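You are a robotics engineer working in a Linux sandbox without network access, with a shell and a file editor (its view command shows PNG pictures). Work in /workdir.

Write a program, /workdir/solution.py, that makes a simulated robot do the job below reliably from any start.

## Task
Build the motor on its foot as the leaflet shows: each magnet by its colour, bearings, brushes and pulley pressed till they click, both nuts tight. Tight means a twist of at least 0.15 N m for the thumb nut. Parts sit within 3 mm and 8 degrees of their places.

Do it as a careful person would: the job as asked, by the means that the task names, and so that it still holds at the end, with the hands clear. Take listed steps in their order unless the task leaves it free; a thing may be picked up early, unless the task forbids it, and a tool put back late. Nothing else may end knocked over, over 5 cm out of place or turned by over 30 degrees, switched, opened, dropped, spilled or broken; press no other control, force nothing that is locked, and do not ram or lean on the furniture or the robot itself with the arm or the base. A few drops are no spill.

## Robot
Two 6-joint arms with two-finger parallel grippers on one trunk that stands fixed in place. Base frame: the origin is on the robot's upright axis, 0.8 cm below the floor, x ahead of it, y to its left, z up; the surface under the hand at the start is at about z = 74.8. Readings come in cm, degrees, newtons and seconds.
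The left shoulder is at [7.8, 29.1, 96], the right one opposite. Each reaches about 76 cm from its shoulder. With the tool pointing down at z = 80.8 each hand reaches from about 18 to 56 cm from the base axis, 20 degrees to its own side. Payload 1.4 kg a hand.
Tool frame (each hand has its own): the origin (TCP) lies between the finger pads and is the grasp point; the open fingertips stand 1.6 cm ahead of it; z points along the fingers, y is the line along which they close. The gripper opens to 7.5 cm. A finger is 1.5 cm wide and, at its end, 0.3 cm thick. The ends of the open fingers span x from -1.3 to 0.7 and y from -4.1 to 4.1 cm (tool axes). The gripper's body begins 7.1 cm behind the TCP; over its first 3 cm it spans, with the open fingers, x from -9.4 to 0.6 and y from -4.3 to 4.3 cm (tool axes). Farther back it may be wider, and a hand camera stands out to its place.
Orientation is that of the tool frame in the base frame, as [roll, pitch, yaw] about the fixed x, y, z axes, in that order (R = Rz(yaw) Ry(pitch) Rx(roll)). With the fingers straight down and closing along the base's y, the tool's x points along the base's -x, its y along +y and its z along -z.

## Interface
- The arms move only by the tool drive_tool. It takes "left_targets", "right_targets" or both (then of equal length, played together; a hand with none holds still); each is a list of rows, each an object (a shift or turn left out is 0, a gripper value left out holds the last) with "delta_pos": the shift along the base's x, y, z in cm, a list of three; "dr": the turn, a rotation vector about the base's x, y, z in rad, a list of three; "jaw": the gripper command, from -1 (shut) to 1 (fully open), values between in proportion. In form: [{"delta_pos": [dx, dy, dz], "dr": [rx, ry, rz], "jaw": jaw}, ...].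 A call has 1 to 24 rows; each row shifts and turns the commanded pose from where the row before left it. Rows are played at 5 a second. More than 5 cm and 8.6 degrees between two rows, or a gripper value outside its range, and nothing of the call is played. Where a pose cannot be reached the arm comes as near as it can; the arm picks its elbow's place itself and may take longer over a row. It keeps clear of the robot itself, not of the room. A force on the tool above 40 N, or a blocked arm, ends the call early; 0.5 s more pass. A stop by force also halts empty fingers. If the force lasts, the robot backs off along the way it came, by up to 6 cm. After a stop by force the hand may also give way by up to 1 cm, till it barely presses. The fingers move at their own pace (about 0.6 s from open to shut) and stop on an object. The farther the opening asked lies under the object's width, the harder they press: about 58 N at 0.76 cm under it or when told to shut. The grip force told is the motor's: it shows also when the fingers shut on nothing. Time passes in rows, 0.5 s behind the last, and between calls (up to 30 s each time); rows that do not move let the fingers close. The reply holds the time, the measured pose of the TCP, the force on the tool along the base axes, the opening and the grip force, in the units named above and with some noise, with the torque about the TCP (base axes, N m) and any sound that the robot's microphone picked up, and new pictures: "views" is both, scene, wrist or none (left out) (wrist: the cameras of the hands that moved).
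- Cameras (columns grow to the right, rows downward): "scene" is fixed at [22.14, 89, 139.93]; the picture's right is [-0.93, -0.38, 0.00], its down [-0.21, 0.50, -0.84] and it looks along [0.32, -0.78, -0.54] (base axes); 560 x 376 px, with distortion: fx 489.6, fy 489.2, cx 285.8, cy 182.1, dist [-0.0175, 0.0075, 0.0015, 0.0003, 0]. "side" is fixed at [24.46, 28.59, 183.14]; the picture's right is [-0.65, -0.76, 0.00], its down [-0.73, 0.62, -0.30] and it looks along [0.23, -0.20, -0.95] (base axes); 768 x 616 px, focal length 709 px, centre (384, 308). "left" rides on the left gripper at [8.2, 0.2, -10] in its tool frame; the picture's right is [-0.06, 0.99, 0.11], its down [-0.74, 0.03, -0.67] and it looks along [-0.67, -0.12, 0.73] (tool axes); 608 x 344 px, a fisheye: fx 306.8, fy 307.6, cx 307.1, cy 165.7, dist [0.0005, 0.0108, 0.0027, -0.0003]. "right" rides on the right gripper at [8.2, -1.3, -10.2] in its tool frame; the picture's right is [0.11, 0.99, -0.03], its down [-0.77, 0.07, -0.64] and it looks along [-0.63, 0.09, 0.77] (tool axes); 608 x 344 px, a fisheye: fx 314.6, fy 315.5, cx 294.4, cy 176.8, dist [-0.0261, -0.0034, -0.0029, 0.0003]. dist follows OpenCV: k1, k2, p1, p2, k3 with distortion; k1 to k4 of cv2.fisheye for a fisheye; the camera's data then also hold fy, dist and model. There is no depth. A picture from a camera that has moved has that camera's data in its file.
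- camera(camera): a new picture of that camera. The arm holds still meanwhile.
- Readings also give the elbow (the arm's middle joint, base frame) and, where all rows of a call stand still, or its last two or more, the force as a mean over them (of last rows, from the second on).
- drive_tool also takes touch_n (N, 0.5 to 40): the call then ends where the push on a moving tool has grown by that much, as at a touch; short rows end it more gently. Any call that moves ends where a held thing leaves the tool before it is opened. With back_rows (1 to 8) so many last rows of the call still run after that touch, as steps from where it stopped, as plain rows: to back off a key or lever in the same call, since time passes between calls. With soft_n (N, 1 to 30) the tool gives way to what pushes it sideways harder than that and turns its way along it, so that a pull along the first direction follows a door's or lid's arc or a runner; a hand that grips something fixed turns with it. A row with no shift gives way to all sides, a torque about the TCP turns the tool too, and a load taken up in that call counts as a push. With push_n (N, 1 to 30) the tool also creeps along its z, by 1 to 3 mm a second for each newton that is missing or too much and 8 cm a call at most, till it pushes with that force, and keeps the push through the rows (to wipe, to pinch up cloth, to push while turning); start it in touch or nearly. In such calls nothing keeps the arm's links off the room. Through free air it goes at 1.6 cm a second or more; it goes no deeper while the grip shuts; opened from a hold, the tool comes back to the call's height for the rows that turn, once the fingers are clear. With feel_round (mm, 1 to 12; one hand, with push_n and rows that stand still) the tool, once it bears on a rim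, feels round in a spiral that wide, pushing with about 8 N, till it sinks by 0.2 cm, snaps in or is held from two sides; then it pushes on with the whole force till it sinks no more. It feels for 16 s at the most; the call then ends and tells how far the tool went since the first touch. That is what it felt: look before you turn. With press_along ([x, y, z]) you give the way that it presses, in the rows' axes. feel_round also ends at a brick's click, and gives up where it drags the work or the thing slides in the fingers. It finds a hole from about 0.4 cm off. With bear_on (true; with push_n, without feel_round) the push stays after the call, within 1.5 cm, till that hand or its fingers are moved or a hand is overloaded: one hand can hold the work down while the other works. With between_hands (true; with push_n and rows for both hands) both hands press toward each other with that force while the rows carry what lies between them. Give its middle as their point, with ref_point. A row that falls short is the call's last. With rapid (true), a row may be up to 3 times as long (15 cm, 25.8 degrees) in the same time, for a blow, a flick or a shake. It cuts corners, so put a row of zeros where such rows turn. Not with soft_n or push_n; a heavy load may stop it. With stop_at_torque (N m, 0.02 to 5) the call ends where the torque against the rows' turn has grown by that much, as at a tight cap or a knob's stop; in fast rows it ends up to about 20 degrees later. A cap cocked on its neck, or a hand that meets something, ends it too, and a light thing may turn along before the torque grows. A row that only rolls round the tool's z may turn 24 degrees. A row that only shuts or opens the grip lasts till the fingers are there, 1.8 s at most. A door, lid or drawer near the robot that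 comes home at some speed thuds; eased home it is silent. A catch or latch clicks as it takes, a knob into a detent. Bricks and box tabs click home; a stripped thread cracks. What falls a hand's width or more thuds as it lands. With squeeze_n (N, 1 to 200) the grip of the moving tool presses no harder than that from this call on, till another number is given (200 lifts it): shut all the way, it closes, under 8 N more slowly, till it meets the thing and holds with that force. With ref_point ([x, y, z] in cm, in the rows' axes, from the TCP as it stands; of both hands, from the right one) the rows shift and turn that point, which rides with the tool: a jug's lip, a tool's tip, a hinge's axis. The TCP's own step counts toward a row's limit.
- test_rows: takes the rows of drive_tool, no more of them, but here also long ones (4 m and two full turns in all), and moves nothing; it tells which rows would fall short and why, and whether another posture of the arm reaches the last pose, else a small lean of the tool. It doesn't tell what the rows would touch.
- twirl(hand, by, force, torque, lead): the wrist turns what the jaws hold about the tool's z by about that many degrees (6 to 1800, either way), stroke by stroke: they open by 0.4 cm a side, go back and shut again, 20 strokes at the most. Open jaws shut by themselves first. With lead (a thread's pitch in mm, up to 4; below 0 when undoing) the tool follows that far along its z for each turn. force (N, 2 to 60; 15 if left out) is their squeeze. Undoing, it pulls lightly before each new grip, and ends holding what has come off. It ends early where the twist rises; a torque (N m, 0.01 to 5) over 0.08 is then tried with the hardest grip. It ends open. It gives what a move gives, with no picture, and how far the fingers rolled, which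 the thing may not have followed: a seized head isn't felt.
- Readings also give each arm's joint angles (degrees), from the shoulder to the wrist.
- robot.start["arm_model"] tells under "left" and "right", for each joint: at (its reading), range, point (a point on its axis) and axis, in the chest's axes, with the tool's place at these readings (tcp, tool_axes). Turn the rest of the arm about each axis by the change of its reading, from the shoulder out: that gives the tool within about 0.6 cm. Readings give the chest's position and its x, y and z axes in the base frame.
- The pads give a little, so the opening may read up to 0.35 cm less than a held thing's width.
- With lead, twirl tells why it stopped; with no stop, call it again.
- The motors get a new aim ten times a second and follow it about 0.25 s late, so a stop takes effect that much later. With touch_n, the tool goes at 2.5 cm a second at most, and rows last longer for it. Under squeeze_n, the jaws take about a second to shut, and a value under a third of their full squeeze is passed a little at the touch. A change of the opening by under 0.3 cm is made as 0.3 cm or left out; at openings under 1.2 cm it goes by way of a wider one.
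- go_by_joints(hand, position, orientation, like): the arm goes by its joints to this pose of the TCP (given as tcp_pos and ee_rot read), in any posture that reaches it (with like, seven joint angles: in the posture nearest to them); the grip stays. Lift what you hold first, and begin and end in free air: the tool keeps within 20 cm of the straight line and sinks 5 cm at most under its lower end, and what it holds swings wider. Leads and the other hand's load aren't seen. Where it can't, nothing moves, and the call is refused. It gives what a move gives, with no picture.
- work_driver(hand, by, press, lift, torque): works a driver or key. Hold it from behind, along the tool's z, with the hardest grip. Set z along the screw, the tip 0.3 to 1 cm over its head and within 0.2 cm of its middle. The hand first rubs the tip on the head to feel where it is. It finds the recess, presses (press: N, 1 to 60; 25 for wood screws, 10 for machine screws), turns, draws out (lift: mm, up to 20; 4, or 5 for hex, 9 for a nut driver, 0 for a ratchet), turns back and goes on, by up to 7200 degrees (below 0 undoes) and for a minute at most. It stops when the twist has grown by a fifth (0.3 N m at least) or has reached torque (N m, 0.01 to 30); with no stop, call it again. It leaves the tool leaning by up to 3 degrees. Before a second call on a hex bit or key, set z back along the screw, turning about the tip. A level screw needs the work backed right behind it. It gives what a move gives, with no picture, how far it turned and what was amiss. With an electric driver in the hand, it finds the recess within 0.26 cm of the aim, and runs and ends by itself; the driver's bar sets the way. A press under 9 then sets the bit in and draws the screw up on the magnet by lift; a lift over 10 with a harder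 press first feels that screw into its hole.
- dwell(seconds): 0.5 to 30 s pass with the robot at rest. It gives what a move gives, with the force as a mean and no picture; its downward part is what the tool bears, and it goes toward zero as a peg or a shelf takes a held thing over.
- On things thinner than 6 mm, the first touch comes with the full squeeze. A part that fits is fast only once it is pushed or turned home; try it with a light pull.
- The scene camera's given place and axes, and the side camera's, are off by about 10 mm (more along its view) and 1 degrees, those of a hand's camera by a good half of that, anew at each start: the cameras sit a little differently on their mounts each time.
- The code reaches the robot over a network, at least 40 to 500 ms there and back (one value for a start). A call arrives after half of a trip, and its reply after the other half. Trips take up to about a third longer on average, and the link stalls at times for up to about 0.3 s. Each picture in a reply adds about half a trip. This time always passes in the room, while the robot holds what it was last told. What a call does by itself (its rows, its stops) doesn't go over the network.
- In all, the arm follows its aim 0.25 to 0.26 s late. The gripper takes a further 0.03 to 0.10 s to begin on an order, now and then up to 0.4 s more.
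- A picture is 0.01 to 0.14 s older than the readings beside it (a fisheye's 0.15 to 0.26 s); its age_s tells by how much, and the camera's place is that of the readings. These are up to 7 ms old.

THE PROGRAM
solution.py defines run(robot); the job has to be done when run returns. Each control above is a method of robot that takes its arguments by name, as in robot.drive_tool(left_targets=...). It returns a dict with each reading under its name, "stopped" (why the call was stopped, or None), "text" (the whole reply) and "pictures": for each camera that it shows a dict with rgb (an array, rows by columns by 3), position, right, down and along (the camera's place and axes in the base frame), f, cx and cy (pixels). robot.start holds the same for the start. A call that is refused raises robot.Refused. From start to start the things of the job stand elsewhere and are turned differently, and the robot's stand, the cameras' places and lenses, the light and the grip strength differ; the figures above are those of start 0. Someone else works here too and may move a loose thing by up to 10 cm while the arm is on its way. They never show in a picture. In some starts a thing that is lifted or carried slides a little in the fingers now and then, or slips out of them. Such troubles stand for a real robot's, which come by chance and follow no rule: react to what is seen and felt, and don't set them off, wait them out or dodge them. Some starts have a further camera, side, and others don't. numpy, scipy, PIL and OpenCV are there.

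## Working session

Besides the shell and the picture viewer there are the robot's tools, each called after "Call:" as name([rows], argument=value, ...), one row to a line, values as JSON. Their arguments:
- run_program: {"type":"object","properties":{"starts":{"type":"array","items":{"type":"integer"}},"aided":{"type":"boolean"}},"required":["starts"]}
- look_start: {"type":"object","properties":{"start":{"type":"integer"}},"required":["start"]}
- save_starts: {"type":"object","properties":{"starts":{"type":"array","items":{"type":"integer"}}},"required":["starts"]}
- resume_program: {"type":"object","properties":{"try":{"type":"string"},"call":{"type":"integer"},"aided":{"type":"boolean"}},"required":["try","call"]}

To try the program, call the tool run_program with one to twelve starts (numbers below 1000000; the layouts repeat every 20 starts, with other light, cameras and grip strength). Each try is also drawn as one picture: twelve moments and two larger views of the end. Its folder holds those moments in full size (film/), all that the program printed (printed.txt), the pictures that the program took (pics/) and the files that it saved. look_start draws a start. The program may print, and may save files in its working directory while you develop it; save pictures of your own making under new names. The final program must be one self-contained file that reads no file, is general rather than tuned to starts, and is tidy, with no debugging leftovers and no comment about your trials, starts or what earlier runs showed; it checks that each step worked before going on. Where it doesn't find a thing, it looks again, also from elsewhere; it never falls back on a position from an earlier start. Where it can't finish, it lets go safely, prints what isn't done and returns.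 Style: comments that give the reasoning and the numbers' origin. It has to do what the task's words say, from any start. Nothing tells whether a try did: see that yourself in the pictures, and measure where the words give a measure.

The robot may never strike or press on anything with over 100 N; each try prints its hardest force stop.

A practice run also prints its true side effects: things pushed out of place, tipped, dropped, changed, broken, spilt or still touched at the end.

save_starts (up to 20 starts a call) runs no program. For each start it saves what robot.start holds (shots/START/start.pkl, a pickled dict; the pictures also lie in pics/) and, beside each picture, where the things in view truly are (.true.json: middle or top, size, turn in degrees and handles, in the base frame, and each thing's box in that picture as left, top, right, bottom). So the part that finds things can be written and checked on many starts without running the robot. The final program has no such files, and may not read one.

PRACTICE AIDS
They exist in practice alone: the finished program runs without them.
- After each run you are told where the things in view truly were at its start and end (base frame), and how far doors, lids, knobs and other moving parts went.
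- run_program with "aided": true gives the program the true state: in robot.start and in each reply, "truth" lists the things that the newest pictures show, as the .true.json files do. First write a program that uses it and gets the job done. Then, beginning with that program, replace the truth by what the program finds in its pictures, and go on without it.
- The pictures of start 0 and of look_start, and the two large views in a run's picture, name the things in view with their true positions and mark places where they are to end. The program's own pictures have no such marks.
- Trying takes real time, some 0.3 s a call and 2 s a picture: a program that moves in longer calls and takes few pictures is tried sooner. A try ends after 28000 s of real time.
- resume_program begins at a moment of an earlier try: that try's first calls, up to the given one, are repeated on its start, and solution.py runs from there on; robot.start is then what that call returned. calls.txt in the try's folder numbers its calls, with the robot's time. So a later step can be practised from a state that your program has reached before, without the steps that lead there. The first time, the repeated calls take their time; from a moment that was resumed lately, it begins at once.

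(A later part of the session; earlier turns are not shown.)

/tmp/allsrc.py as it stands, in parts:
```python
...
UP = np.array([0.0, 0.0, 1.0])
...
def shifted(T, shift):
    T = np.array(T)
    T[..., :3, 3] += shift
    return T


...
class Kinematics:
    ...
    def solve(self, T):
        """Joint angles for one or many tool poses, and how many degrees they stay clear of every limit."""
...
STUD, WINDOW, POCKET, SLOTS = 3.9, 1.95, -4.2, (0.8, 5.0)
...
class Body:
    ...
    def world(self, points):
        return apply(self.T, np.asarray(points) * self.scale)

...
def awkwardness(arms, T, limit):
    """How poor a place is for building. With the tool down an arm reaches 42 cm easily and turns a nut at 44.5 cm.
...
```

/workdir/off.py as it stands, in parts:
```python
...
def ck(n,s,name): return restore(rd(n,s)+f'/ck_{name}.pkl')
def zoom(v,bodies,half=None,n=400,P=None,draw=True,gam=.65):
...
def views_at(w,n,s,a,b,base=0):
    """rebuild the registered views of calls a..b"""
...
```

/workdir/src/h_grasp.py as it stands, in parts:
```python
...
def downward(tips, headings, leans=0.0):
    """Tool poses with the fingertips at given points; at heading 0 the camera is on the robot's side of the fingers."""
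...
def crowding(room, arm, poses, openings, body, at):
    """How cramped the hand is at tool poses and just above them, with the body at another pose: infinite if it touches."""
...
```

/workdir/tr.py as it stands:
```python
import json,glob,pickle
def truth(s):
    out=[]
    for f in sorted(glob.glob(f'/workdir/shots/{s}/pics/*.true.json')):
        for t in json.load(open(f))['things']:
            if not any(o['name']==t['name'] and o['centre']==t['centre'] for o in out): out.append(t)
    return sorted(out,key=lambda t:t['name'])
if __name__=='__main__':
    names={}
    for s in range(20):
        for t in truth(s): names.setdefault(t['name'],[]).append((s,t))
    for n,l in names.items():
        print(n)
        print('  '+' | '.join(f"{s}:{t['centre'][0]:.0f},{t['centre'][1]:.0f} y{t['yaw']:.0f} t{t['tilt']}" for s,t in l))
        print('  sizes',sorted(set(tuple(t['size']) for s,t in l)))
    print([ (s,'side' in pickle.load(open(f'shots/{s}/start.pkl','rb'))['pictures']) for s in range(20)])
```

```bash
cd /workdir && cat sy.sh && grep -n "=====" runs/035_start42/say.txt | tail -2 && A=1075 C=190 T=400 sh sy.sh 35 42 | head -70
```

```text
# sy.sh RUN START [grep] : compact say.txt ; env A,B = call range, T tail, C columns
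cat runs/$(printf %03d $1)_start$2/say.txt | grep -v '^    ' | awk -v a=${A:-0} -v b=${B:-99999} '{n=substr($1,2)+0; if(n>=a&&n<=b)print}' | sed 's/ t[0-9]* / /; s/  */ /g; s/\[ /[/g; s/ \]/]/g; s/\(\.[0-9][0-9]\)[0-9]*/\1/g; s/\b0\././g' | grep -E "${3:-.}" | cut -c1-${C:-150} | tail -${T:-70}
231:#923 t1571 ===== 12 the first nut
257:#1129 t1991 ===== 13 the second nut
#1082 stroke -4/10 tip [-.06 -.11 .22] gap .22 .43 6 <ield [37.1 -.7] y166 t0 [82.6 83.9]>
#1096 stroke -1/15 -2/14 -5/14 -4/11 -6/12 -0/9 -5/9 tip [-.06 -.07 .32] gap .20 .46 6 <ield [37.1 -.7] y166 t0 [82.6 83.9]>
#1115 stroke -7/15 -7/13 -5/14 -2/12 -5/9 -3/8 tip [.03 -. .42] gap .16 .44 6 <ield [37.1 -.7] y166 t0 [82.6 83.9]>
#1129 stroke -8/14 -4/18 -0/7 -5/12 -5/9 -2/8 -4/7 tip [-.06 -.13 .21] gap .14 .44 6 <ield [37.1 -.7] y166 t0 [82.6 83.9]>
#1129 CHECKPOINT 12
#1129 ===== 13 the second nut
#1129 fetch nut hops 2 cost 25.3 .3s
#1133 pick nut right lean 34 open 4.0 [-.01 .02 -.01 -.01] sup .40
#1136 refit [.01 .04 -.] err [.06 -.07 -.01] [.06 -.07 -.01]
#1138 width 2.06 2.16 skew 0 moved [. .03 .09 .02] sup .43
#1141 weight .1 hold change [-.01 1.14 -.03 -.01 -. -.01] sup .54 55 [.53 .55 .69 1.03 .69 .48]
#1144 down [-.44 .98 -.17 -.26 -.22 .05]
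#1147 rests [.01 -.12 .08 .] sup .48 < nut [33.4 .3] y-60 t0 [83.5 84.8]> < nut [39.3 -20.2] y151 t0 [74.7 76.0]>
#1147 fetch nut hops 1 cost 22.5 .4s
#1150 pick nut right lean 0 open 4.0 [.02 .08 -.04 -.02] sup .58
#1155 refit [-.01 -.02 -.01] err [-.04 .07 -.16] [-. -.03 -.03]
#1157 width 2.09 2.16 skew 1 moved [. -.01 -.01 -.02] sup .49
#1166 weight .1 hold change [.08 -1.73 .01 -.1 . .06] sup .45 58 [.93 .78 .69 .2 .2 .35]
#1166 vague .07
#1178 aimed 1.4 [-.01 . .] h .41 [-1.3 -.44 .01]
#1180 enter (0, 0) at [.06 -.06 -.45]
#1180 FAILURE there is no room to turn the nut ['start_nut', 'turn_nut'] <foot [37.2 -.6] y166 t0 [74.7 84.3]> <ture [37.2 -.7] y89 t0 [76.5 87.5]> <acer [37.2 -.6] y-163 t0 [81.7 82.5]> < c
#1195 motor at [37.5 -.63] 166 sup .39 size 1.00 1.00 <foot [37.2 -.6] y166 t0 [74.7 84.3]>
#1195 FAILURE there is no room to turn the nut ['start_nut', 'turn_nut'] <foot [37.2 -.6] y166 t0 [74.7 84.3]> <ture [37.2 -.7] y89 t0 [76.5 87.5]> <acer [37.2 -.6] y-163 t0 [81.7 82.5]> < c
#1206 motor at [37.5 -.62] 166 sup .40 size 1.00 .99 <foot [37.2 -.6] y166 t0 [74.7 84.3]>
#1206 FAILURE there is no room to turn the nut ['start_nut', 'turn_nut'] <foot [37.2 -.6] y166 t0 [74.7 84.3]> <ture [37.2 -.7] y89 t0 [76.5 87.5]> <acer [37.2 -.6] y-163 t0 [81.7 82.5]> < c
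#1218 motor at [37.49 -.65] 166 sup .37 size 1.00 1.00 <foot [37.2 -.6] y166 t0 [74.7 84.3]>
#1218 turn nut -3.9 .15 .14 right -30.0 -75.0
#1236 stroke -1/10 tip [.13 -.16 .52] gap .55 .35 6 <ield [37.2 -.7] y166 t0 [82.6 83.9]>
#1253 stroke -2/7 tip [.19 -.01 .45] gap .55 .37 6 <ield [37.2 -.7] y166 t0 [82.6 83.9]>
#1267 stroke -7/6 tip [.23 -.12 .41] gap .55 .42 6 <ield [37.2 -.7] y166 t0 [82.6 83.9]>
#1279 stroke -7/11 tip [.22 -.13 .32] gap .56 .43 6 <ield [37.2 -.7] y166 t0 [82.6 83.9]>
#1293 stroke -7/7 tip [.24 -.1 .44] gap .53 .45 6 <ield [37.2 -.7] y166 t0 [82.6 83.9]>
#1301 stroke -7/9 tip [.21 -.1 .47] gap .53 .46 6 <ield [37.2 -.7] y166 t0 [82.6 83.9]>
#1317 stroke -5/5 tip [.24 -.13 .39] gap .52 .48 6 <ield [37.2 -.7] y166 t0 [82.6 83.9]>
#1325 stroke -2/5 tip [.26 -.19 .38] gap .50 .49 6 <ield [37.2 -.7] y166 t0 [82.6 83.9]>
#1333 stroke -4/7 tip [.2 -.15 .53] gap .49 .46 6 <ield [37.2 -.7] y166 t0 [82.6 83.9]>
#1341 stroke -5/5 tip [.22 -.15 .48] gap .49 .49 6 <ield [37.2 -.7] y166 t0 [82.6 83.9]>
#1356 stroke -7/12 tip [-.03 .15 .55] gap .48 .50 6 <ield [37.2 -.7] y166 t0 [82.6 83.9]>
#1364 stroke -6/4 tip [.24 -.1 .35] gap .47 .43 6 <ield [37.2 -.6] y166 t0 [82.6 83.9]>
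#1377 stroke -8/9 tip [.21 -.03 .47] gap .47 .47 6 <ield [37.2 -.6] y166 t0 [82.6 83.9]>
#1389 stroke -5/7 tip [.25 -.11 .37] gap .46 .45 6 <ield [37.2 -.6] y166 t0 [82.6 83.9]>
#1402 stroke -3/5 tip [.21 -.05 .42] gap .45 .44 6 <ield [37.2 -.6] y166 t0 [82.6 83.9]>
#1417 stroke -3/7 tip [.24 -.06 .51] gap .45 .50 6 <ield [37.2 -.6] y166 t0 [82.6 83.9]>
#1429 stroke -7/2 tip [.18 .02 .55] gap .43 .46 6 <ield [37.2 -.6] y166 t0 [82.6 83.9]>
#1442 stroke -6/7 tip [.23 -.09 .52] gap .45 .44 6 <ield [37.2 -.6] y166 t0 [82.6 83.9]>
#1453 stroke -10/4 tip [.25 -.09 .52] gap .43 .46 6 <ield [37.2 -.6] y166 t0 [82.6 83.9]>
#1463 stroke -4/5 tip [.22 -.02 .51] gap .42 .44 6 <ield [37.2 -.6] y166 t0 [82.6 83.9]>
#1478 stroke -6/3 tip [.06 -.02 .43] gap .40 .44 6 <ield [37.2 -.6] y166 t0 [82.6 83.9]>
#1486 stroke -6/3 tip [.19 -.08 .57] gap .41 .41 6 <ield [37.2 -.6] y166 t0 [82.6 83.9]>
#1498 stroke -6/9 tip [.23 -.06 .38] gap .40 .44 6 <ield [37.2 -.6] y166 t0 [82.6 83.9]>
#1509 stroke -5/1 tip [.26 -.11 .5] gap .39 .42 6 <ield [37.2 -.6] y166 t0 [82.6 83.9]>
#1521 stroke -8/4 tip [.23 -.05 .5] gap .38 .41 6 <ield [37.2 -.6] y166 t0 [82.6 83.9]>
#1535 stroke -5/-0 tip [.28 -.1 .45] gap .35 .45 6 <ield [37.2 -.6] y166 t0 [82.6 83.9]>
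#1546 stroke -7/7 tip [.24 -.18 .43] gap .34 .46 6 <ield [37.2 -.6] y166 t0 [82.6 83.9]>
#1556 stroke -8/6 tip [.22 -.03 .47] gap .35 .45 6 <ield [37.2 -.6] y166 t0 [82.6 83.9]>
#1567 stroke -6/8 tip [.22 -.01 .49] gap .34 .46 6 <ield [37.2 -.6] y166 t0 [82.6 83.9]>
#1578 stroke -4/6 tip [.25 -.07 .5] gap .33 .46 6 <ield [37.2 -.6] y166 t0 [82.6 83.9]>
#1578 FAILURE the nut doesn't come tight ['start_nut', 'turn_nut'] <foot [37.2 -.6] y166 t0 [74.7 84.3]> <ture [37.2 -.7] y89 t0 [76.5 87.5]> <acer [37.2 -.6] y-163 t0 [81.7 82.5]> < can [37
#1589 motor at [37.49 -.6] 166 sup .42 size 1.00 1.00 <foot [37.2 -.6] y166 t0 [74.7 84.3]>
#1589 FAILURE there is no room to turn the nut ['start_nut', 'turn_nut'] <foot [37.2 -.6] y166 t0 [74.7 84.3]> <ture [37.2 -.7] y89 t0 [76.5 87.5]> <acer [37.2 -.6] y-163 t0 [81.7 82.5]> < c
```

```bash
cd /workdir && grep -n "=====" runs/035_start72/say.txt | tail -1 && awk '/===== 7/{f=1} f' runs/035_start72/say.txt | sed 's/  */ /g' | cut -c1-200 | head -40
```

```text
136:#532 t923 ===== 7 the can
#532 t923 ===== 7 the can
#532 t923 fetch can hops 1 cost 3.2 0.5s
#535 t930 pick can left lean 10 open 7.2 [ 0. 0.01 0. -0.01] sup 0.40
#549 t946 refit [-0.01 -0.02 -0.02] err [ 0.12 0.12 -0.09] [ 0.03 0. -0.05]
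#551 t947 width 5.32 5.36 skew 0 moved [-0.02 -0.01 -0.03 -0.02] sup 0.41
#553 t953 TEXT ['stopped in row 11 (left hand): the held thing left the tool; the commanded pose is now the measured one'] ['stopped in row 11 (left hand)']
#553 t953 FAILURE the can slipped out ['fit_can', 'bring', 'go', 'follow', 'play'] <foot [36.1 4.2] y-1 t0 [73.6 82.5]> <ture [36.1 4.2] y84 t0 [75.3 85.5]> <acer [36.1 4.2] y-30 t0 [80.1 80.8]> < can
#564 t975 motor at [36.26 4.14] -2 sup 0.35 size 0.927 1.000 <foot [36.1 4.2] y-1 t0 [73.6 82.5]>
#564 t975 LOOK AGAIN ['can'] [36.52 3.61 73.47]
#573 t1015 found
#573 t1015 found
#573 t1015 LOOK AGAIN ['can'] None
#616 t1138 found
#616 t1138 found
#616 t1138 FAILURE no can is found ['fit_can', 'bring'] <foot [36.1 4.2] y-1 t0 [73.6 82.5]> <ture [36.1 4.2] y84 t0 [75.3 85.5]> <acer [36.1 4.2] y-30 t0 [80.1 80.8]> < can [40.7 4.7] y174 t53 [76.2 
#628 t1189 motor at [36.26 4.14] -2 sup 0.29 size 0.927 1.001 <foot [36.1 4.2] y-1 t0 [73.6 82.5]>
#628 t1189 LOOK AGAIN ['can'] None
#672 t1318 found
#672 t1318 found
#672 t1318 FAILURE no can is found ['fit_can', 'bring'] <foot [36.1 4.2] y-1 t0 [73.6 82.5]> <ture [36.1 4.2] y84 t0 [75.3 85.5]> <acer [36.1 4.2] y-30 t0 [80.1 80.8]> < can [40.7 4.7] y174 t53 [76.2 
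#684 t1369 motor at [36.26 4.14] -2 sup 0.34 size 0.927 1.002 <foot [36.1 4.2] y-1 t0 [73.6 82.5]>
#684 t1369 LOOK AGAIN ['can'] None
#724 t1484 found
#724 t1484 found
#724 t1484 FAILURE no can is found ['fit_can', 'bring'] <foot [36.1 4.2] y-1 t0 [73.6 82.5]> <ture [36.1 4.2] y84 t0 [75.3 85.5]> <acer [36.1 4.2] y-30 t0 [80.1 80.8]> < can [40.7 4.7] y174 t53 [76.2 
#736 t1537 motor at [36.25 4.14] -2 sup 0.31 size 0.927 1.003 <foot [36.1 4.2] y-1 t0 [73.6 82.5]>
#736 t1537 LOOK AGAIN ['can'] None
#777 t1649 found
#777 t1649 found
#777 t1649 FAILURE no can is found ['fit_can', 'bring'] <foot [36.1 4.2] y-1 t0 [73.6 82.5]> <ture [36.1 4.2] y84 t0 [75.3 85.5]> <acer [36.1 4.3] y-30 t0 [80.1 80.8]> < can [40.8 4.5] y167 t53 [76.1 
```

```bash
cd /workdir && export OMP_NUM_THREADS=1 && grep -h "slipped out" runs/03[0-5]*/say.txt runs/02[3-9]*/say.txt | sed 's/ <.*//; s/^#[0-9]* t[0-9]* FAILURE the //' | cut -c1-120 | sort | uniq -c; grep -h -c "left the tool" runs/03[0-5]*/say.txt | sort | uniq -c; cat > t_.py <<'E'
from off import *
w=ck(35,72,'06')
V=views_at(w,35,72,554,573)
P=np.array([39,4.5,79.])
ims=[zoom(v,w.motor,half=9,n=290,P=P,draw=False) for v in V]
print(len(V))
cv2.imwrite('/tmp/a.png',np.vstack([np.hstack(ims[:4]),np.hstack(ims[4:8])]))
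E
python3 t_.py | head; cat src/l_drag.py
```

```text
      1 armature slipped out ['fit_armature', 'bring', 'fetch', 'lift', 'slide', 'glide', 'follow', 'play']
      5 blue magnet slipped out ['fit_magnet', 'bring', 'go', 'follow', 'play']
      1 can slipped out ['fit_can', 'bring', 'fetch', 'lift', 'slide', 'glide', 'follow', 'play']
      2 can slipped out ['fit_can', 'bring', 'go', 'follow', 'play']
      1 can slipped out ['place_foot', 'put_aside', 'fetch', 'lift', 'slide', 'follow', 'play']
      2 foot slipped out ['place_foot', 'glide', 'follow', 'play']
      1 nut slipped out ['start_nut', 'bring', 'fetch', 'lift', 'slide', 'follow', 'play']
      1 nut slipped out ['start_nut', 'bring', 'fetch', 'lift', 'slide', 'glide', 'follow', 'play']
      1 nut slipped out ['start_nut', 'bring', 'fetch', 'set_down', 'go', 'follow', 'play']
      1 red magnet slipped out ['fit_magnet', 'bring', 'fetch', 'lift', 'slide', 'glide', 'follow', 'play']
      1 shield slipped out ['fit_shield', 'bring', 'fetch', 'lift', 'slide', 'glide', 'follow', 'play']
      1 shield slipped out ['place_foot', 'put_aside', 'fetch', 'lift', 'slide', 'follow', 'play']
      1 shield slipped out ['place_foot', 'put_aside', 'fetch', 'lift', 'slide', 'glide', 'follow', 'play']
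      1 shield slipped out ['place_foot', 'put_aside', 'set_down', 'go', 'follow', 'play']
     37 0
     13 1
      2 2
      1 3
8


# ---------------------------------------------------------------- bringing the foot within reach

# Balls that cover the foot's plate, and the room above it that the hands need to set the magnets.
PLATE = np.array([[x, y, 1, 3.8] for x in (-4, 0, 4) for y in (-2, 2)], float)
ELBOW_ROOM = string_of_balls([0, -7, 15], [0, 7, 15], 7.5)
# How unwelcome it is to move a thing out of the way: the armature stands on the end of its shaft, the block isn't ours to move.
BOTHER = {"armature": 6.0, "block": 100.0}


def awkwardness(arms, T, limit):
    """How poor a place is for building. With the tool down an arm reaches 42 cm easily and turns a nut at 44.5 cm.

    The magnets are set best when the studs' line points ahead; limit caps what counts of that.
    """
    reach = cdist([arm.kin.base[:2] for arm in arms], apply(T, np.outer([0, STUD, -STUD], [1, 0, 0]))[:, :2])
    askew = math.degrees(math.asin(min(abs(T[1, 0]), 1)))
    return (max(reach[:, 0].max() - 42, 0) / 4) ** 2 + 2 * max(reach.min(0).max() - 44.5, 0) ** 2 + min((askew / 25) ** 2, limit)


def in_the_way(bodies, balls):
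    """The bodies that balls run into as they move; the first axis of balls is their way."""
    found = []
    for body in bodies:
        gaps = (body.distance(balls[..., :3], 9) - balls[..., 3]).min(1) - (1.5 if body.kind == "armature" else 0)
        if gaps.min() < min(0, gaps[0] - 0.2):
            found.append(body)
    return found


def straying(T, pivots):
    """Balls that cover the plate along a way on which it is drawn by a stud: that rolls between the pads, by 3 degrees a cm at most."""
    turns = np.minimum(3 * np.linalg.norm(pivots - pivots[0], axis=1), 25)
    ways = [[pose(about(UP, sign * turn), pivot) @ shifted(T, -pivots[0]) for turn, pivot in zip(turns, pivots)] for sign in (1, -1)]
    return np.hstack(placed(np.array(ways), PLATE))


class Drag:
    """The best way to slide the foot, which is too heavy for the soft wrists to carry level, to a place for building."""

    def __init__(self, room, arms, motor, limit, rng):
        self.room, self.foot, self.others, self.cost = room, motor[0], room.without(*motor), np.inf
        grasps = [grasp for arm in arms for grasp in self.grasps(arm, rng)]
        ways, start = [], self.foot.T
        for x, y, turn, bend in itertools.product((33, 35, 38, 41), range(-15, 16, 3), range(0, 360, 15), (0, 1, -1)):
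            twist = difference(pose(about(UP, turn), [x, y, start[2, 3]]), start)
            if abs(twist[2]) < 1.8:
                # The foot turns late, when it has left its neighbours behind. On a bent way x or y takes the lead.
                shares = [[0, 0, s ** 2, s + bend * s * (1 - s), s - bend * s * (1 - s), 0] for s in np.linspace(0, 1, 10)]
                way = np.array([moved(start, twist * share) for share in shares])
                ways.append((awkwardness(arms, way[-1], limit) + np.linalg.norm(twist[3:]) / 20 + (abs(twist[2]) + abs(bend)) / 2, way))
        for cost, way in sorted(ways, key=lambda pair: pair[0]):
            if cost < self.cost:
                self.consider(way, cost, grasps)
        if self.cost > BOTHER["block"]:
            raise Failure("the foot can't be brought within reach")

    def grasps(self, arm, rng):
        """A few grasps for each pinch, with their costs."""
        poses, rows = trial_grasps(self.foot, 0.0, rng, 1500)
        costs = reach_cost(self.room, arm, poses) + (lean(poses) / 60) ** 2
        for chosen in np.split(np.arange(len(poses)), 3):
            chosen = chosen[np.isfinite(costs[chosen])][:60]
            if len(chosen):
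                costs[chosen] += crowding(self.room, arm, poses[chosen], rows[chosen, 0] + 1.2, self.foot, self.foot.T) / 2
                for k in chosen[np.isfinite(costs[chosen])][:16]:
                    yield costs[k], rows[k, 1] > 0, Grasp(arm, self.foot, inverse(poses[k]) @ self.foot.T, rows[k, 0], rows[k, 0] + 1.2, rows[k, 2:])

    def consider(self, way, cost, grasps):
        others, plate, above = self.others, placed(way, PLATE * self.foot.scale), placed(way[-1], ELBOW_ROOM)
        swept = set(in_the_way(others, plate)) | {body for body in others if (body.distance(above[:, :3], 9) < above[:, 3]).any()}
        turn = abs(difference(way[-1], way[0])[2])
        # A stud may turn in the fingers, so it suits ways without much of a turn.
        rated = [(extra + by_stud * (0.5 + 4 * turn), by_stud, grasp) for extra, by_stud, grasp in grasps]
        for extra, by_stud, grasp in sorted(rated, key=lambda row: row[0]):
            if cost + extra + sum(BOTHER.get(body.kind, 1.0) for body in swept) >= self.cost:
                break
            arm = grasp.arm
            q, margins = arm.kin.solve([*way, shifted(way[-1], 6 * UP)] @ inverse(grasp.hold))
            if margins.min() > 6:
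                hand = swollen(arm, arm_balls(arm, q, grasp.opening))
                blockers = swept.union(in_the_way(others, hand + [0, 0, 0, 0.7]))
                trail = straying(way[0], apply(way @ inverse(grasp.hold), TIP)) if by_stud else plate
                risked = set(in_the_way(others, trail)) - blockers
                total = cost + extra + sum(BOTHER.get(body.kind, 1.0) for body in blockers) + sum(min(BOTHER.get(body.kind, 1.0), 12) for body in risked)
                blockers |= {body for body in risked if body.kind != "block"}
                if total < self.cost and self.room.gaps(hand, self.room.bodies).min() > 0:
                    self.cost, self.grasp, self.way, self.angles, self.blockers = total, grasp, way, q, blockers
                    self.balls = np.vstack([*plate, *trail, *hand, above])
```

View /tmp/a.png

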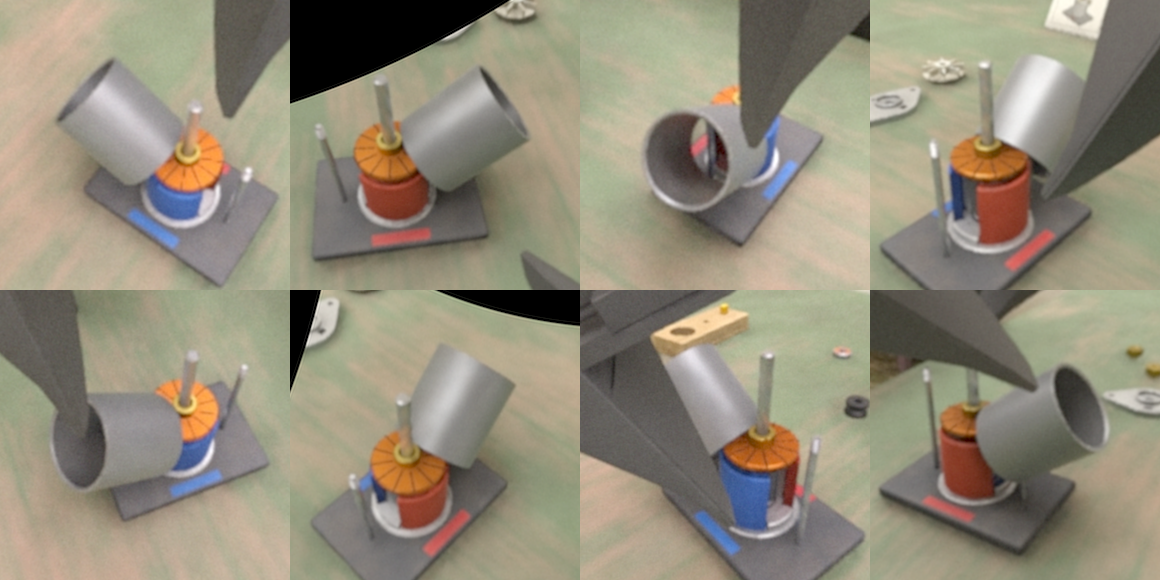

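```bash
cd /workdir && sed -n 1,125p src/f_fit.py && sed -n 1,150p src/h_grasp.py
```

```text
# ---------------------------------------------------------------- fitting shapes to the edges in pictures

class Profiles:
    """How strong an edge a view shows at each half pixel across expected edges."""

    def __init__(self, view, points, directions, reach):
        self.view, self.points = view, points
        self.uv = view.project(points)
        ahead = unit(view.project(points + 0.02 * directions) - self.uv)
        self.normal = ahead[:, ::-1] * [1, -1]
        self.offsets = np.arange(-reach - 1.5, reach + 1.6, 0.5)
        across = self.uv[:, None] + self.normal[:, None] * self.offsets[:, None]
        lines = sample(view.image(), across + ahead[:, None] * np.array([-1.3, 0, 1.3])[:, None, None, None], cv2.INTER_CUBIC)
        self.slope = gaussian_filter1d(lines.mean(0), 1.3, axis=1, order=1, mode="nearest") * 2
        skew = gaussian_filter1d(lines[2] - lines[0], 1.3, axis=1, mode="nearest") / 2.6
        self.raw = np.sqrt(np.maximum((self.slope ** 2).sum(-1) - (skew ** 2).sum(-1), 0))
        # Half strength at a step of some 8 % a pixel, which is well above the sensor's grain.
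        level = 3 + 0.08 * lines[1].mean((1, 2))[:, None]
        crests = np.pad((self.raw[:, 1:-1] >= self.raw[:, :-2]) & (self.raw[:, 1:-1] > self.raw[:, 2:]), ((0, 0), (1, 1)))
        self.strength = crests * self.raw ** 2 / (self.raw ** 2 + level ** 2)

    def jacobian(self, pivot):
        """Pixels across each edge for a turn about pivot and for a shift."""
        shift = np.stack([((self.view.project(self.points + 0.01 * e) - self.uv) * self.normal).sum(1) * 100 for e in np.eye(3)], 1)
        return np.c_[np.cross(self.points - pivot, shift), shift]

    def peaks(self, expected, width):
        """The place and strength of the likeliest edge near the expected offsets."""
        raw, rows = self.raw, np.arange(len(self.raw))
        merit = self.strength * raw ** 0.3 * np.exp(-0.5 * ((self.offsets - expected[:, None]) / width) ** 2)
        k = merit[:, 1:-1].argmax(1) + 1
        a, b, c = raw[rows, k - 1], raw[rows, k], raw[rows, k + 1]
        return self.offsets[k] + np.clip(0.25 * (c - a) / (2 * b - a - c + 1e-6), -0.25, 0.25), self.strength[rows, k]


def align(profiles, pivot, basis, offset, search, zoom=0.0):
    """The twist basis @ x that lays expected edges on seen ones; x + offset is a priori normal with unit spread.

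    Returns x, its covariance, the share of the edges that is then found, and how large things look against their models.
    """
    Js = [p.jacobian(pivot) @ basis for p in profiles]
    size = basis.shape[1]
    x = np.zeros(size)
    if search:
        rng = np.random.default_rng(0)
        # Trials are spread where the pictures can tell them apart, and draw together round the best ones.
        pixels = math.sqrt(np.mean(np.vstack(Js) ** 2) * size)
        trials = np.vstack([x, rng.normal(0, 1.1, (900, size)) - offset])
        for spread in (0.3, 0.1, 0.0):
            merit = -0.004 * ((trials + offset) ** 2).sum(1)
            for p, J in zip(profiles, Js):
                soft = math.hypot(pixels * spread, 1.2)
                table = np.minimum(2.5 * soft * gaussian_filter1d(p.strength[::2], soft, axis=1, mode="constant"), 1)
                table[:, [0, -1]] = 0
                k = np.clip((J[::2] @ trials.T - p.offsets[0]) * 2 + 0.5, 0, table.shape[1] - 1).astype(int)
                merit += np.take_along_axis(table, k, 1).sum(0) * 2 / sum(map(len, Js))
            best = trials[np.argsort(-merit)[:10]]
            trials = np.vstack([best, np.repeat(best, 50, 0) + rng.normal(0, spread + 1e-9, (500, size))])
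        x = best[0]
    # A thing's size in a picture tells its distance only roughly, so each view may scale it a little.
    count = len(profiles)
    Js = [np.c_[J, np.outer(p.jacobian(pivot)[:, 3:] @ (pivot - p.view.T[:3, 3]) * zoom, own)] for p, J, own in zip(profiles, Js, np.eye(count))]
    x, offset = np.pad(x, (0, count)), np.pad(offset, (0, count))
    for width in (2.0, 1.4, 1.0, 0.8, 0.8):
        H, g, found = np.eye(len(x)), x + offset, []
        for p, J in zip(profiles, Js):
            place, strength = p.peaks(J @ x, width)
            miss = J @ x - place
            found.append(strength / (1 + (miss / width) ** 2) ** 2)
            # Half a pixel of error per edge point; neighbours share much of theirs.
            weight = found[-1] / 0.5 ** 2 * min(1, 150 / len(J))
            H, g = H + J.T @ (J * weight[:, None]), g + J.T @ (miss * weight)
        x = x - np.linalg.solve(H, g)
    return x[:size], np.linalg.inv(H)[:size, :size], np.concatenate(found).mean(), 1 - zoom * np.average(x[size:], weights=[f.sum() + 1 for f in found])


def unhidden(view, points, others, margin=0.14):
    """Which points the view shows, with the other bodies in the way and the hands as they stood, wider by a margin."""
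    eye = view.T[:3, 3]
    seen = sample(view.lens.lit, view.project(points), cv2.INTER_NEAREST) > 0
    for tool, width in view.hands():
        a, b = (apply(inverse(tool), p) for p in (points, eye))
        for piece in HAND:
            seen &= ~piece.blocks(a, b, width, margin)
    rays = unit(eye - points)
    for other in others:
        seen &= other.entries(points, rays, 0.025).min(0) > np.linalg.norm(eye - points, axis=-1)
    return seen


def spread(turn, shift):
    """A basis of twists from the spreads of the turn (degrees) and of the shift (cm) along the base's axes."""
    sigma = np.r_[np.radians(turn) * np.ones(3), np.array(shift) * np.ones(3)]
    return np.diag(sigma)[:, sigma > 0]


def on_table(turn, shift):
    return spread((0, 0, turn), (shift, shift, 0))


class Fit:
    """Moves bodies, as one rigid group, onto their edges in the views."""

    def __init__(self, bodies, views, basis, others=(), rounds=3, search=True, pivot=None, zoom=0.02):
        self.pivot, self.x = bodies[0].middle() if pivot is None else pivot, np.zeros(basis.shape[1])
        self.support, self.count, self.doubt = 0.0, 0, basis @ basis.T
        self.change, self.size = np.eye(4), 1.0
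        starts = [body.T for body in bodies]
        for turn in range(rounds):
            wide, profiles = search and turn < (rounds + 1) // 3, []
            for view in views:
                eye, edges = view.T[:3, 3], []
                for body in bodies:
                    points, directions = body.edges(eye)
                    seen = unhidden(view, points, [b for b in (*bodies, *others) if b is not body])
                    seen &= np.abs((unit(points - eye) * directions).sum(1)) < 0.97
                    edges.append(np.c_[points, directions][seen])
                edges = np.vstack(edges)
                if len(edges) >= 6:
                    sway = np.abs(basis[3:]).max() + np.abs(basis[:3]).max() * bodies[0].shape.radius
                    reach = min(3 + 2.2 * sway * view.lens.focal[0] / np.linalg.norm(eye - self.pivot), 60) if wide else 4
                    profiles.append(Profiles(view, edges[:, :3], edges[:, 3:], round(reach)))
            if not profiles:


# ---------------------------------------------------------------- choosing grasps

def compass(*degrees):
    return np.array([about(UP, turn)[:, 0] for turn in degrees])


ANY, ACROSS = compass(*range(0, 360, 3)), compass(*range(75, 106, 5), *range(255, 286, 5))
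# Two opposite places on a part that the pads can press, in the part's axes: x and y of the point midway between them,
# the directions in which the fingers may close, the width, and between which heights the fingertips may end.
# A pinch with a skew only serves to bring a part nearer: the pads close up to that many degrees off, and turn it straight.
Pinch = namedtuple("Pinch", "middle ways width low high skew", defaults=[0])
MAGNET_PINCHES = [Pinch((0, 1.35), compass(0, 180), 4.32, 2.6, 3.9), Pinch((0, 2.26), np.array([UP, -UP]), 4.4, 2.2, 2.2)]
PINCHES = {
    "foot": [Pinch((0, 0), ACROSS, 3.54, 1.63, 1.63), *(Pinch((x, 0), ANY, 0.48, 5.0, 6.0, 1) for x in (STUD, -STUD))],
    "bearing": [Pinch((0, 0), ANY, 2.38, 0.35, 0.35)],
    "red magnet": MAGNET_PINCHES,
    "blue magnet": MAGNET_PINCHES,
    "armature": [Pinch((0, 0), ANY, 0.78, 7.0, 8.5)],
    "spacer": [Pinch((0, 0), ANY, 1.58, 0.2, 0.2)],
    "can": [Pinch((0, 0), ANY, 5.78, 3.8, 4.5)],
    "shield": [Pinch((0, 0), ACROSS, 5.8, 0.2, 0.2), Pinch((0, 0), ANY, 2.86, 0.93, 0.93, 1)],
    "brush": [Pinch((0, 0), compass(0, 180), 1.18, 2.0, 2.3), Pinch((0, 0), compass(90, 270), 0.8, 2.0, 2.3),
              Pinch((0, 0), np.array([UP, -UP]), 2.95, 1.47, 1.47, 12), Pinch((0, 0), compass(0, 180), 1.18, 1.6, 2.3, 40)],
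    "nut": [Pinch((0, 0), ANY, 2.16, 0.4, 0.4)],
    "fan": [Pinch((0, 0), compass(*range(0, 360, 45)), 5.0, 0.6, 0.6)],
    "pulley": [Pinch((0, 0), ANY, 2.4, 0.1, 0.1)],
}
WEIGHTS = {"can": 2.0, "armature": 2.4, "shield": 0.8, "red magnet": 0.6, "blue magnet": 0.6}     # N, from volume and material
TWO_ENDED = ("bearing", "spacer", "can", "pulley", "red magnet", "blue magnet")
Grasp = namedtuple("Grasp", "arm body hold width opening way")
TIP_GAP = 0.12                         # fingertips stay this far above what a part lies on


def upright(body):
    return abs(body.T[2, 2]) > 0.7


def spun(T, count=36):
    return np.array([T @ pose(about(UP, 360 * k / count)) for k in range(count)])


def either_end(body):
    return body.kind in TWO_ENDED and not body.tried


def reversed_pose(body, T):
    """The pose in which a part whose ends are alike fills the same place, end for end."""
    return T @ pose(about([0, 1, 0], 180), [0, 0, 2 * body.shape.middle[2] * body.scale])


def is_round(body):
    return body.kind in ("bearing", "armature", "spacer", "can", "nut", "pulley")


def grounded(body, floor):
    return shifted(body.T, (floor - body.corners()[:, 2].min()) * UP)


def resting(body, floor):
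    """The pose into which a body that was let go a little askew settles on a level floor."""
    up = body.T[2, :3]
    flat = np.sign(up) * (np.abs(up) == np.abs(up).max())
    if not upright(body) and is_round(body):
        flat = up * [1, 1, body.kind == "armature"]
    turn = Rotation.align_vectors([UP], [body.T[:3, :3] @ flat])[0].as_matrix()
    return grounded(body.at(pose(turn, body.middle()) @ shifted(body.T, -body.middle())), floor)


def lean(T):
    """Degrees by which a tool is tilted about its closing line; above 0 the camera's side is the lower one."""
    return np.degrees(np.arctan2(-T[..., 2, 0], -T[..., 2, 2]))


def downward(tips, headings, leans=0.0):
    """Tool poses with the fingertips at given points; at heading 0 the camera is on the robot's side of the fingers."""
    angles = np.c_[headings, -np.broadcast_to(leans, len(headings))]
    T = np.tile(np.eye(4), (len(headings), 1, 1))
    T[:, :3, :3] = Rotation.from_euler("ZY", angles, degrees=True).as_matrix() * [-1, 1, -1]
    T[:, :3, 3] = tips - T[:, :3, :3] @ TIP
    return T


def trial_grasps(body, floor, rng, count):
    """Tool poses that pinch the body with a level closing line; for each, a row of its pinch's width, skew and way."""
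    poses, rows, axis = [np.zeros((0, 4, 4))], [np.zeros((0, 5))], body.T[:3, 2]
    for pinch in PINCHES[body.kind]:
        ways = pinch.ways[np.abs(pinch.ways @ body.T[2, :3]) < 0.2]
        if not len(ways):
            continue
        ways = ways[rng.integers(len(ways), size=count)]
        # What stands may stand in a slot, and mustn't be turned.
        skews = rng.uniform(-1, 1, count) * pinch.skew * (not upright(body))
        y = Rotation.from_rotvec(np.outer(skews, UP), degrees=True).apply(ways @ body.T[:3, :3].T)
        level = unit(np.cross(UP, y))
        tilt = np.radians(rng.uniform(-50, 65, (count, 1)))
        z = np.cos(tilt) * np.cross(level, y) - np.sin(tilt) * level
        R = np.stack([np.cross(y, z), y, z], -1)
        heights = rng.uniform(pinch.low, pinch.high, count)
        other_end = rng.random(count) < (axis[2] < 0 if upright(body) else 0.5 * (body.kind in TWO_ENDED))
        heights = np.where(other_end, body.shape.box[1, 2] - heights, heights)
        deepest = body.world(np.c_[np.tile(pinch.middle, (count, 1)), heights])
        if not upright(body):
            deepest[:, 2] = np.maximum(deepest[:, 2] - 1.0, floor + TIP_GAP) + (pinch.skew > 0) * rng.uniform(0, 0.3, count)
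        # A tilted finger reaches deepest with a corner.
        corner = np.clip(tilt / math.radians(30), -1, 1)
        origin = deepest - (R @ (TIP + corner * [0.6, 0, 0])[..., None])[..., 0]
        origin[:, 2:] += 0.6 * (1 - np.abs(corner)) * np.abs(np.sin(tilt))
        if not (upright(body) or pinch.skew or body.kind.endswith("magnet")):
            # Once the part is stood up, neither corner may reach below that height.
            ends = body.local(origin[:, None] + (TIP + np.outer([-0.6, 0.6], [1, 0, 0])) @ R.transpose(0, 2, 1))[..., 2]
            origin += np.outer(heights - np.where(other_end, ends.max(1), ends.min(1)), axis * body.scale)
        T = np.tile(np.eye(4), (count, 1, 1))
        T[:, :3, :3], T[:, :3, 3] = R, origin
        poses.append(T)
        rows.append(np.c_[np.tile([pinch.width * body.scale, pinch.skew], (count, 1)), ways])
    return np.vstack(poses), np.vstack(rows)


def reach_cost(room, arm, poses, rise=0.0):
    """A quick rating of tool poses: by the joints' limits, there and rise cm higher, and the hand's height over the table."""
    hand = hand_balls(arm)
    hand = hand[(hand[:, 0] < -8) | (hand[:, 0] > 7) | (hand[:, 2] > 1.2)]
    heights = poses[:, 2, :3] @ hand[:, :3].T + poses[:, 2, 3:] - hand[:, 3] - needed_room(hand)
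    costs, left = np.full(len(poses), np.inf), np.flatnonzero(heights.min(1) > room.table.z)
    margins = arm.kin.solve([poses[left], shifted(poses[left], (rise + 4) * UP)])[1].min(0)
    costs[left] = np.where(margins > 5, 8 / np.maximum(margins, 5), np.inf)
    return costs


def needed_room(hand):
    """The camera steers the fingertips; farther back the hand's doubtful tilt, some 2 degrees, needs room."""
    return 0.045 * np.linalg.norm((hand[:, :3] - TIP)[:, ::2], axis=1)


def arm_room(arm, count):
    need = needed_room(hand_balls(arm))
    return np.r_[need, np.full(count - len(need), 1.5)]


def swollen(arm, balls):
    return balls + np.outer(arm_room(arm, balls.shape[-2]), [0, 0, 0, 1])


def crowding(room, arm, poses, openings, body, at):
    """How cramped the hand is at tool poses and just above them, with the body at another pose: infinite if it touches."""
    costs, openings, left = np.zeros(len(poses)), np.broadcast_to(openings, len(poses)), np.arange(len(poses))
    for rise in (0, 1.2, 3):
        balls = arm_balls(arm, arm.kin.solve(shifted(poses[left], rise * UP))[0], openings[left], loaded=False)
```

```bash
cd /workdir && export OMP_NUM_THREADS=1 && sed -n 150,170p src/h_grasp.py && sh sy.sh 35 42 'drag|motor at|turn nut|motor moved' | cut -c1-120 | head -14; grep -h "turn nut" runs/03[3-5]*/say.txt | awk '{print $9-$10}' | sort -n | uniq -c | tr '\n' ' '; cat > t_.py <<'E'
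from off import *
w=ck(35,42,'12')
f=w.motor[0];print(f.T[:3,3],w.scale,w.table.z,[(a.kin.base,a.kin.shift,a.offset) for a in w.arms],awkwardness(w.arms,f.T,0))
H=np.arange(-200,201,20.)
for arm in w.arms:
    T=downward(f.world([-STUD,0,9.15]),H)
    print(arm.side,arm.kin.range[3])
    for r in (0,2,4): 
        q,m=arm.kin.solve(shifted(T,r*UP));print(r,m.round(0),q[10].round())
    print(np.isfinite(crowding(w.room,arm,T,3.4,None,None))*1)
E
python3 t_.py | head -30
```

```text
        balls = arm_balls(arm, arm.kin.solve(shifted(poses[left], rise * UP))[0], openings[left], loaded=False)
        need = arm_room(arm, balls.shape[1])
        spare = room.gaps(balls, (body,)) - need
        if at is not None:
            spare = np.minimum(spare, body.at(at).distance(balls[..., :3]) - balls[..., 3] - need)
        costs[left] += np.where(spare.min(1) < 0, np.inf, np.sqrt(np.exp(-np.abs(spare) / (0.15 + need)).sum(1)) / 4)
        left = left[np.isfinite(costs[left])]
        if not len(left):
            break
    return costs


def rating(room, arm, poses, opening, body, rise=0.0):
    """The cost of tool poses by reach and by crowding, where the hand may touch one body."""
    costs = reach_cost(room, arm, poses, rise)
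    left = np.flatnonzero(np.isfinite(costs))
    if len(left):
        costs[left] += crowding(room, arm, poses[left], opening, body, None)
    return costs


#43 drag 5.4 [48.18 -1.16] [35. .] 165 w 3.6 ['nut', 'red magnet'] 6s
#123 dragged [11. 4.6 -2.1] [-.69 -3.92 -.49 2.46 -.46 .31]
#133 motor at [37.52 -.63] 166 sup .48 size 1.00 .99 <foot [37.2 -.7] y166 t0 [74.7 84.3]>
#958 turn nut 3.9 .15 .14 right 165.0 45.0
#1195 motor at [37.5 -.63] 166 sup .39 size 1.00 1.00 <foot [37.2 -.6] y166 t0 [74.7 84.3]>
#1206 motor at [37.5 -.62] 166 sup .40 size 1.00 .99 <foot [37.2 -.6] y166 t0 [74.7 84.3]>
#1218 motor at [37.49 -.65] 166 sup .37 size 1.00 1.00 <foot [37.2 -.6] y166 t0 [74.7 84.3]>
#1218 turn nut -3.9 .15 .14 right -30.0 -75.0
#1589 motor at [37.49 -.6] 166 sup .42 size 1.00 1.00 <foot [37.2 -.6] y166 t0 [74.7 84.3]>
      1 45       4 65       1 75       8 80       7 90       4 95      19 100      36 105      19 110      10 115       4 120       2 125       1 130       4 180      11 185      25 190       6 195      10 200      12 205       6 210       4 215       2 220 [37.46 -0.66 74.41] 1.0021380875289005 74.41495161052096 [(array([ 6.  , 30.02, 91.93]), array([-1.45,  0.12,  0.26]), array([ 0.45,  0.43, -0.11, -3.78,  1.7 ,  1.37])), (array([  6.  , -29.98,  91.93]), array([-1.1 , -0.08,  0.1 ]), array([ 0.53,  0.47, -0.08, -3.26,  1.03, -1.44]))] 1.4004719848302487
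left [-90.28  82.72]
0 [-42. -20.   1.  13.   9.   3.  -8.  -8.  -8.  -8.  -7.   4.   9.  14.   2. -19. -41. -64. -42. -20.   1.] [38. 74. 16. 89. 90. 38.]
2 [-42. -20.   1.   9.   4.  -3. -10. -10. -10. -10. -10.  -2.   5.  10.   2. -19. -41. -64. -42. -20.   1.] [38. 73. 14. 93. 90. 38.]
4 [-42. -20.   1.   5.  -1. -13. -12. -12. -12. -12. -12. -13.  -0.   5.   2. -19. -41. -64. -42. -20.   1.] [38. 71. 14. 95. 90. 38.]
[1 1 0 0 1 1 1 1 1 1 1 1 1 1 1 1 0 0 1 1 0]
right [-89.76  83.24]
0 [  1. -20. -42. -63. -41. -19.   2.  19.  16.  12.   9.   6.   5.   6.   9.  13.  16.  19.   1. -20. -42.] [35. 59. 47. 75. 90. 35.]
2 [  1. -20. -42. -63. -41. -19.   2.  15.  11.   8.   4.   1.  -0.   1.   5.   8.  12.  15.   1. -20. -42.] [35. 59. 42. 79. 90. 35.]
4 [  1. -20. -42. -63. -41. -19.   2.  11.   7.   3.  -2.  -6.  -9.  -5.  -1.   4.   8.  11.   1. -20. -42.] [35. 60. 35. 85. 90. 35.]
[1 1 0 0 1 1 1 1 1 1 1 1 1 1 1 1 0 0 1 1 0]
```

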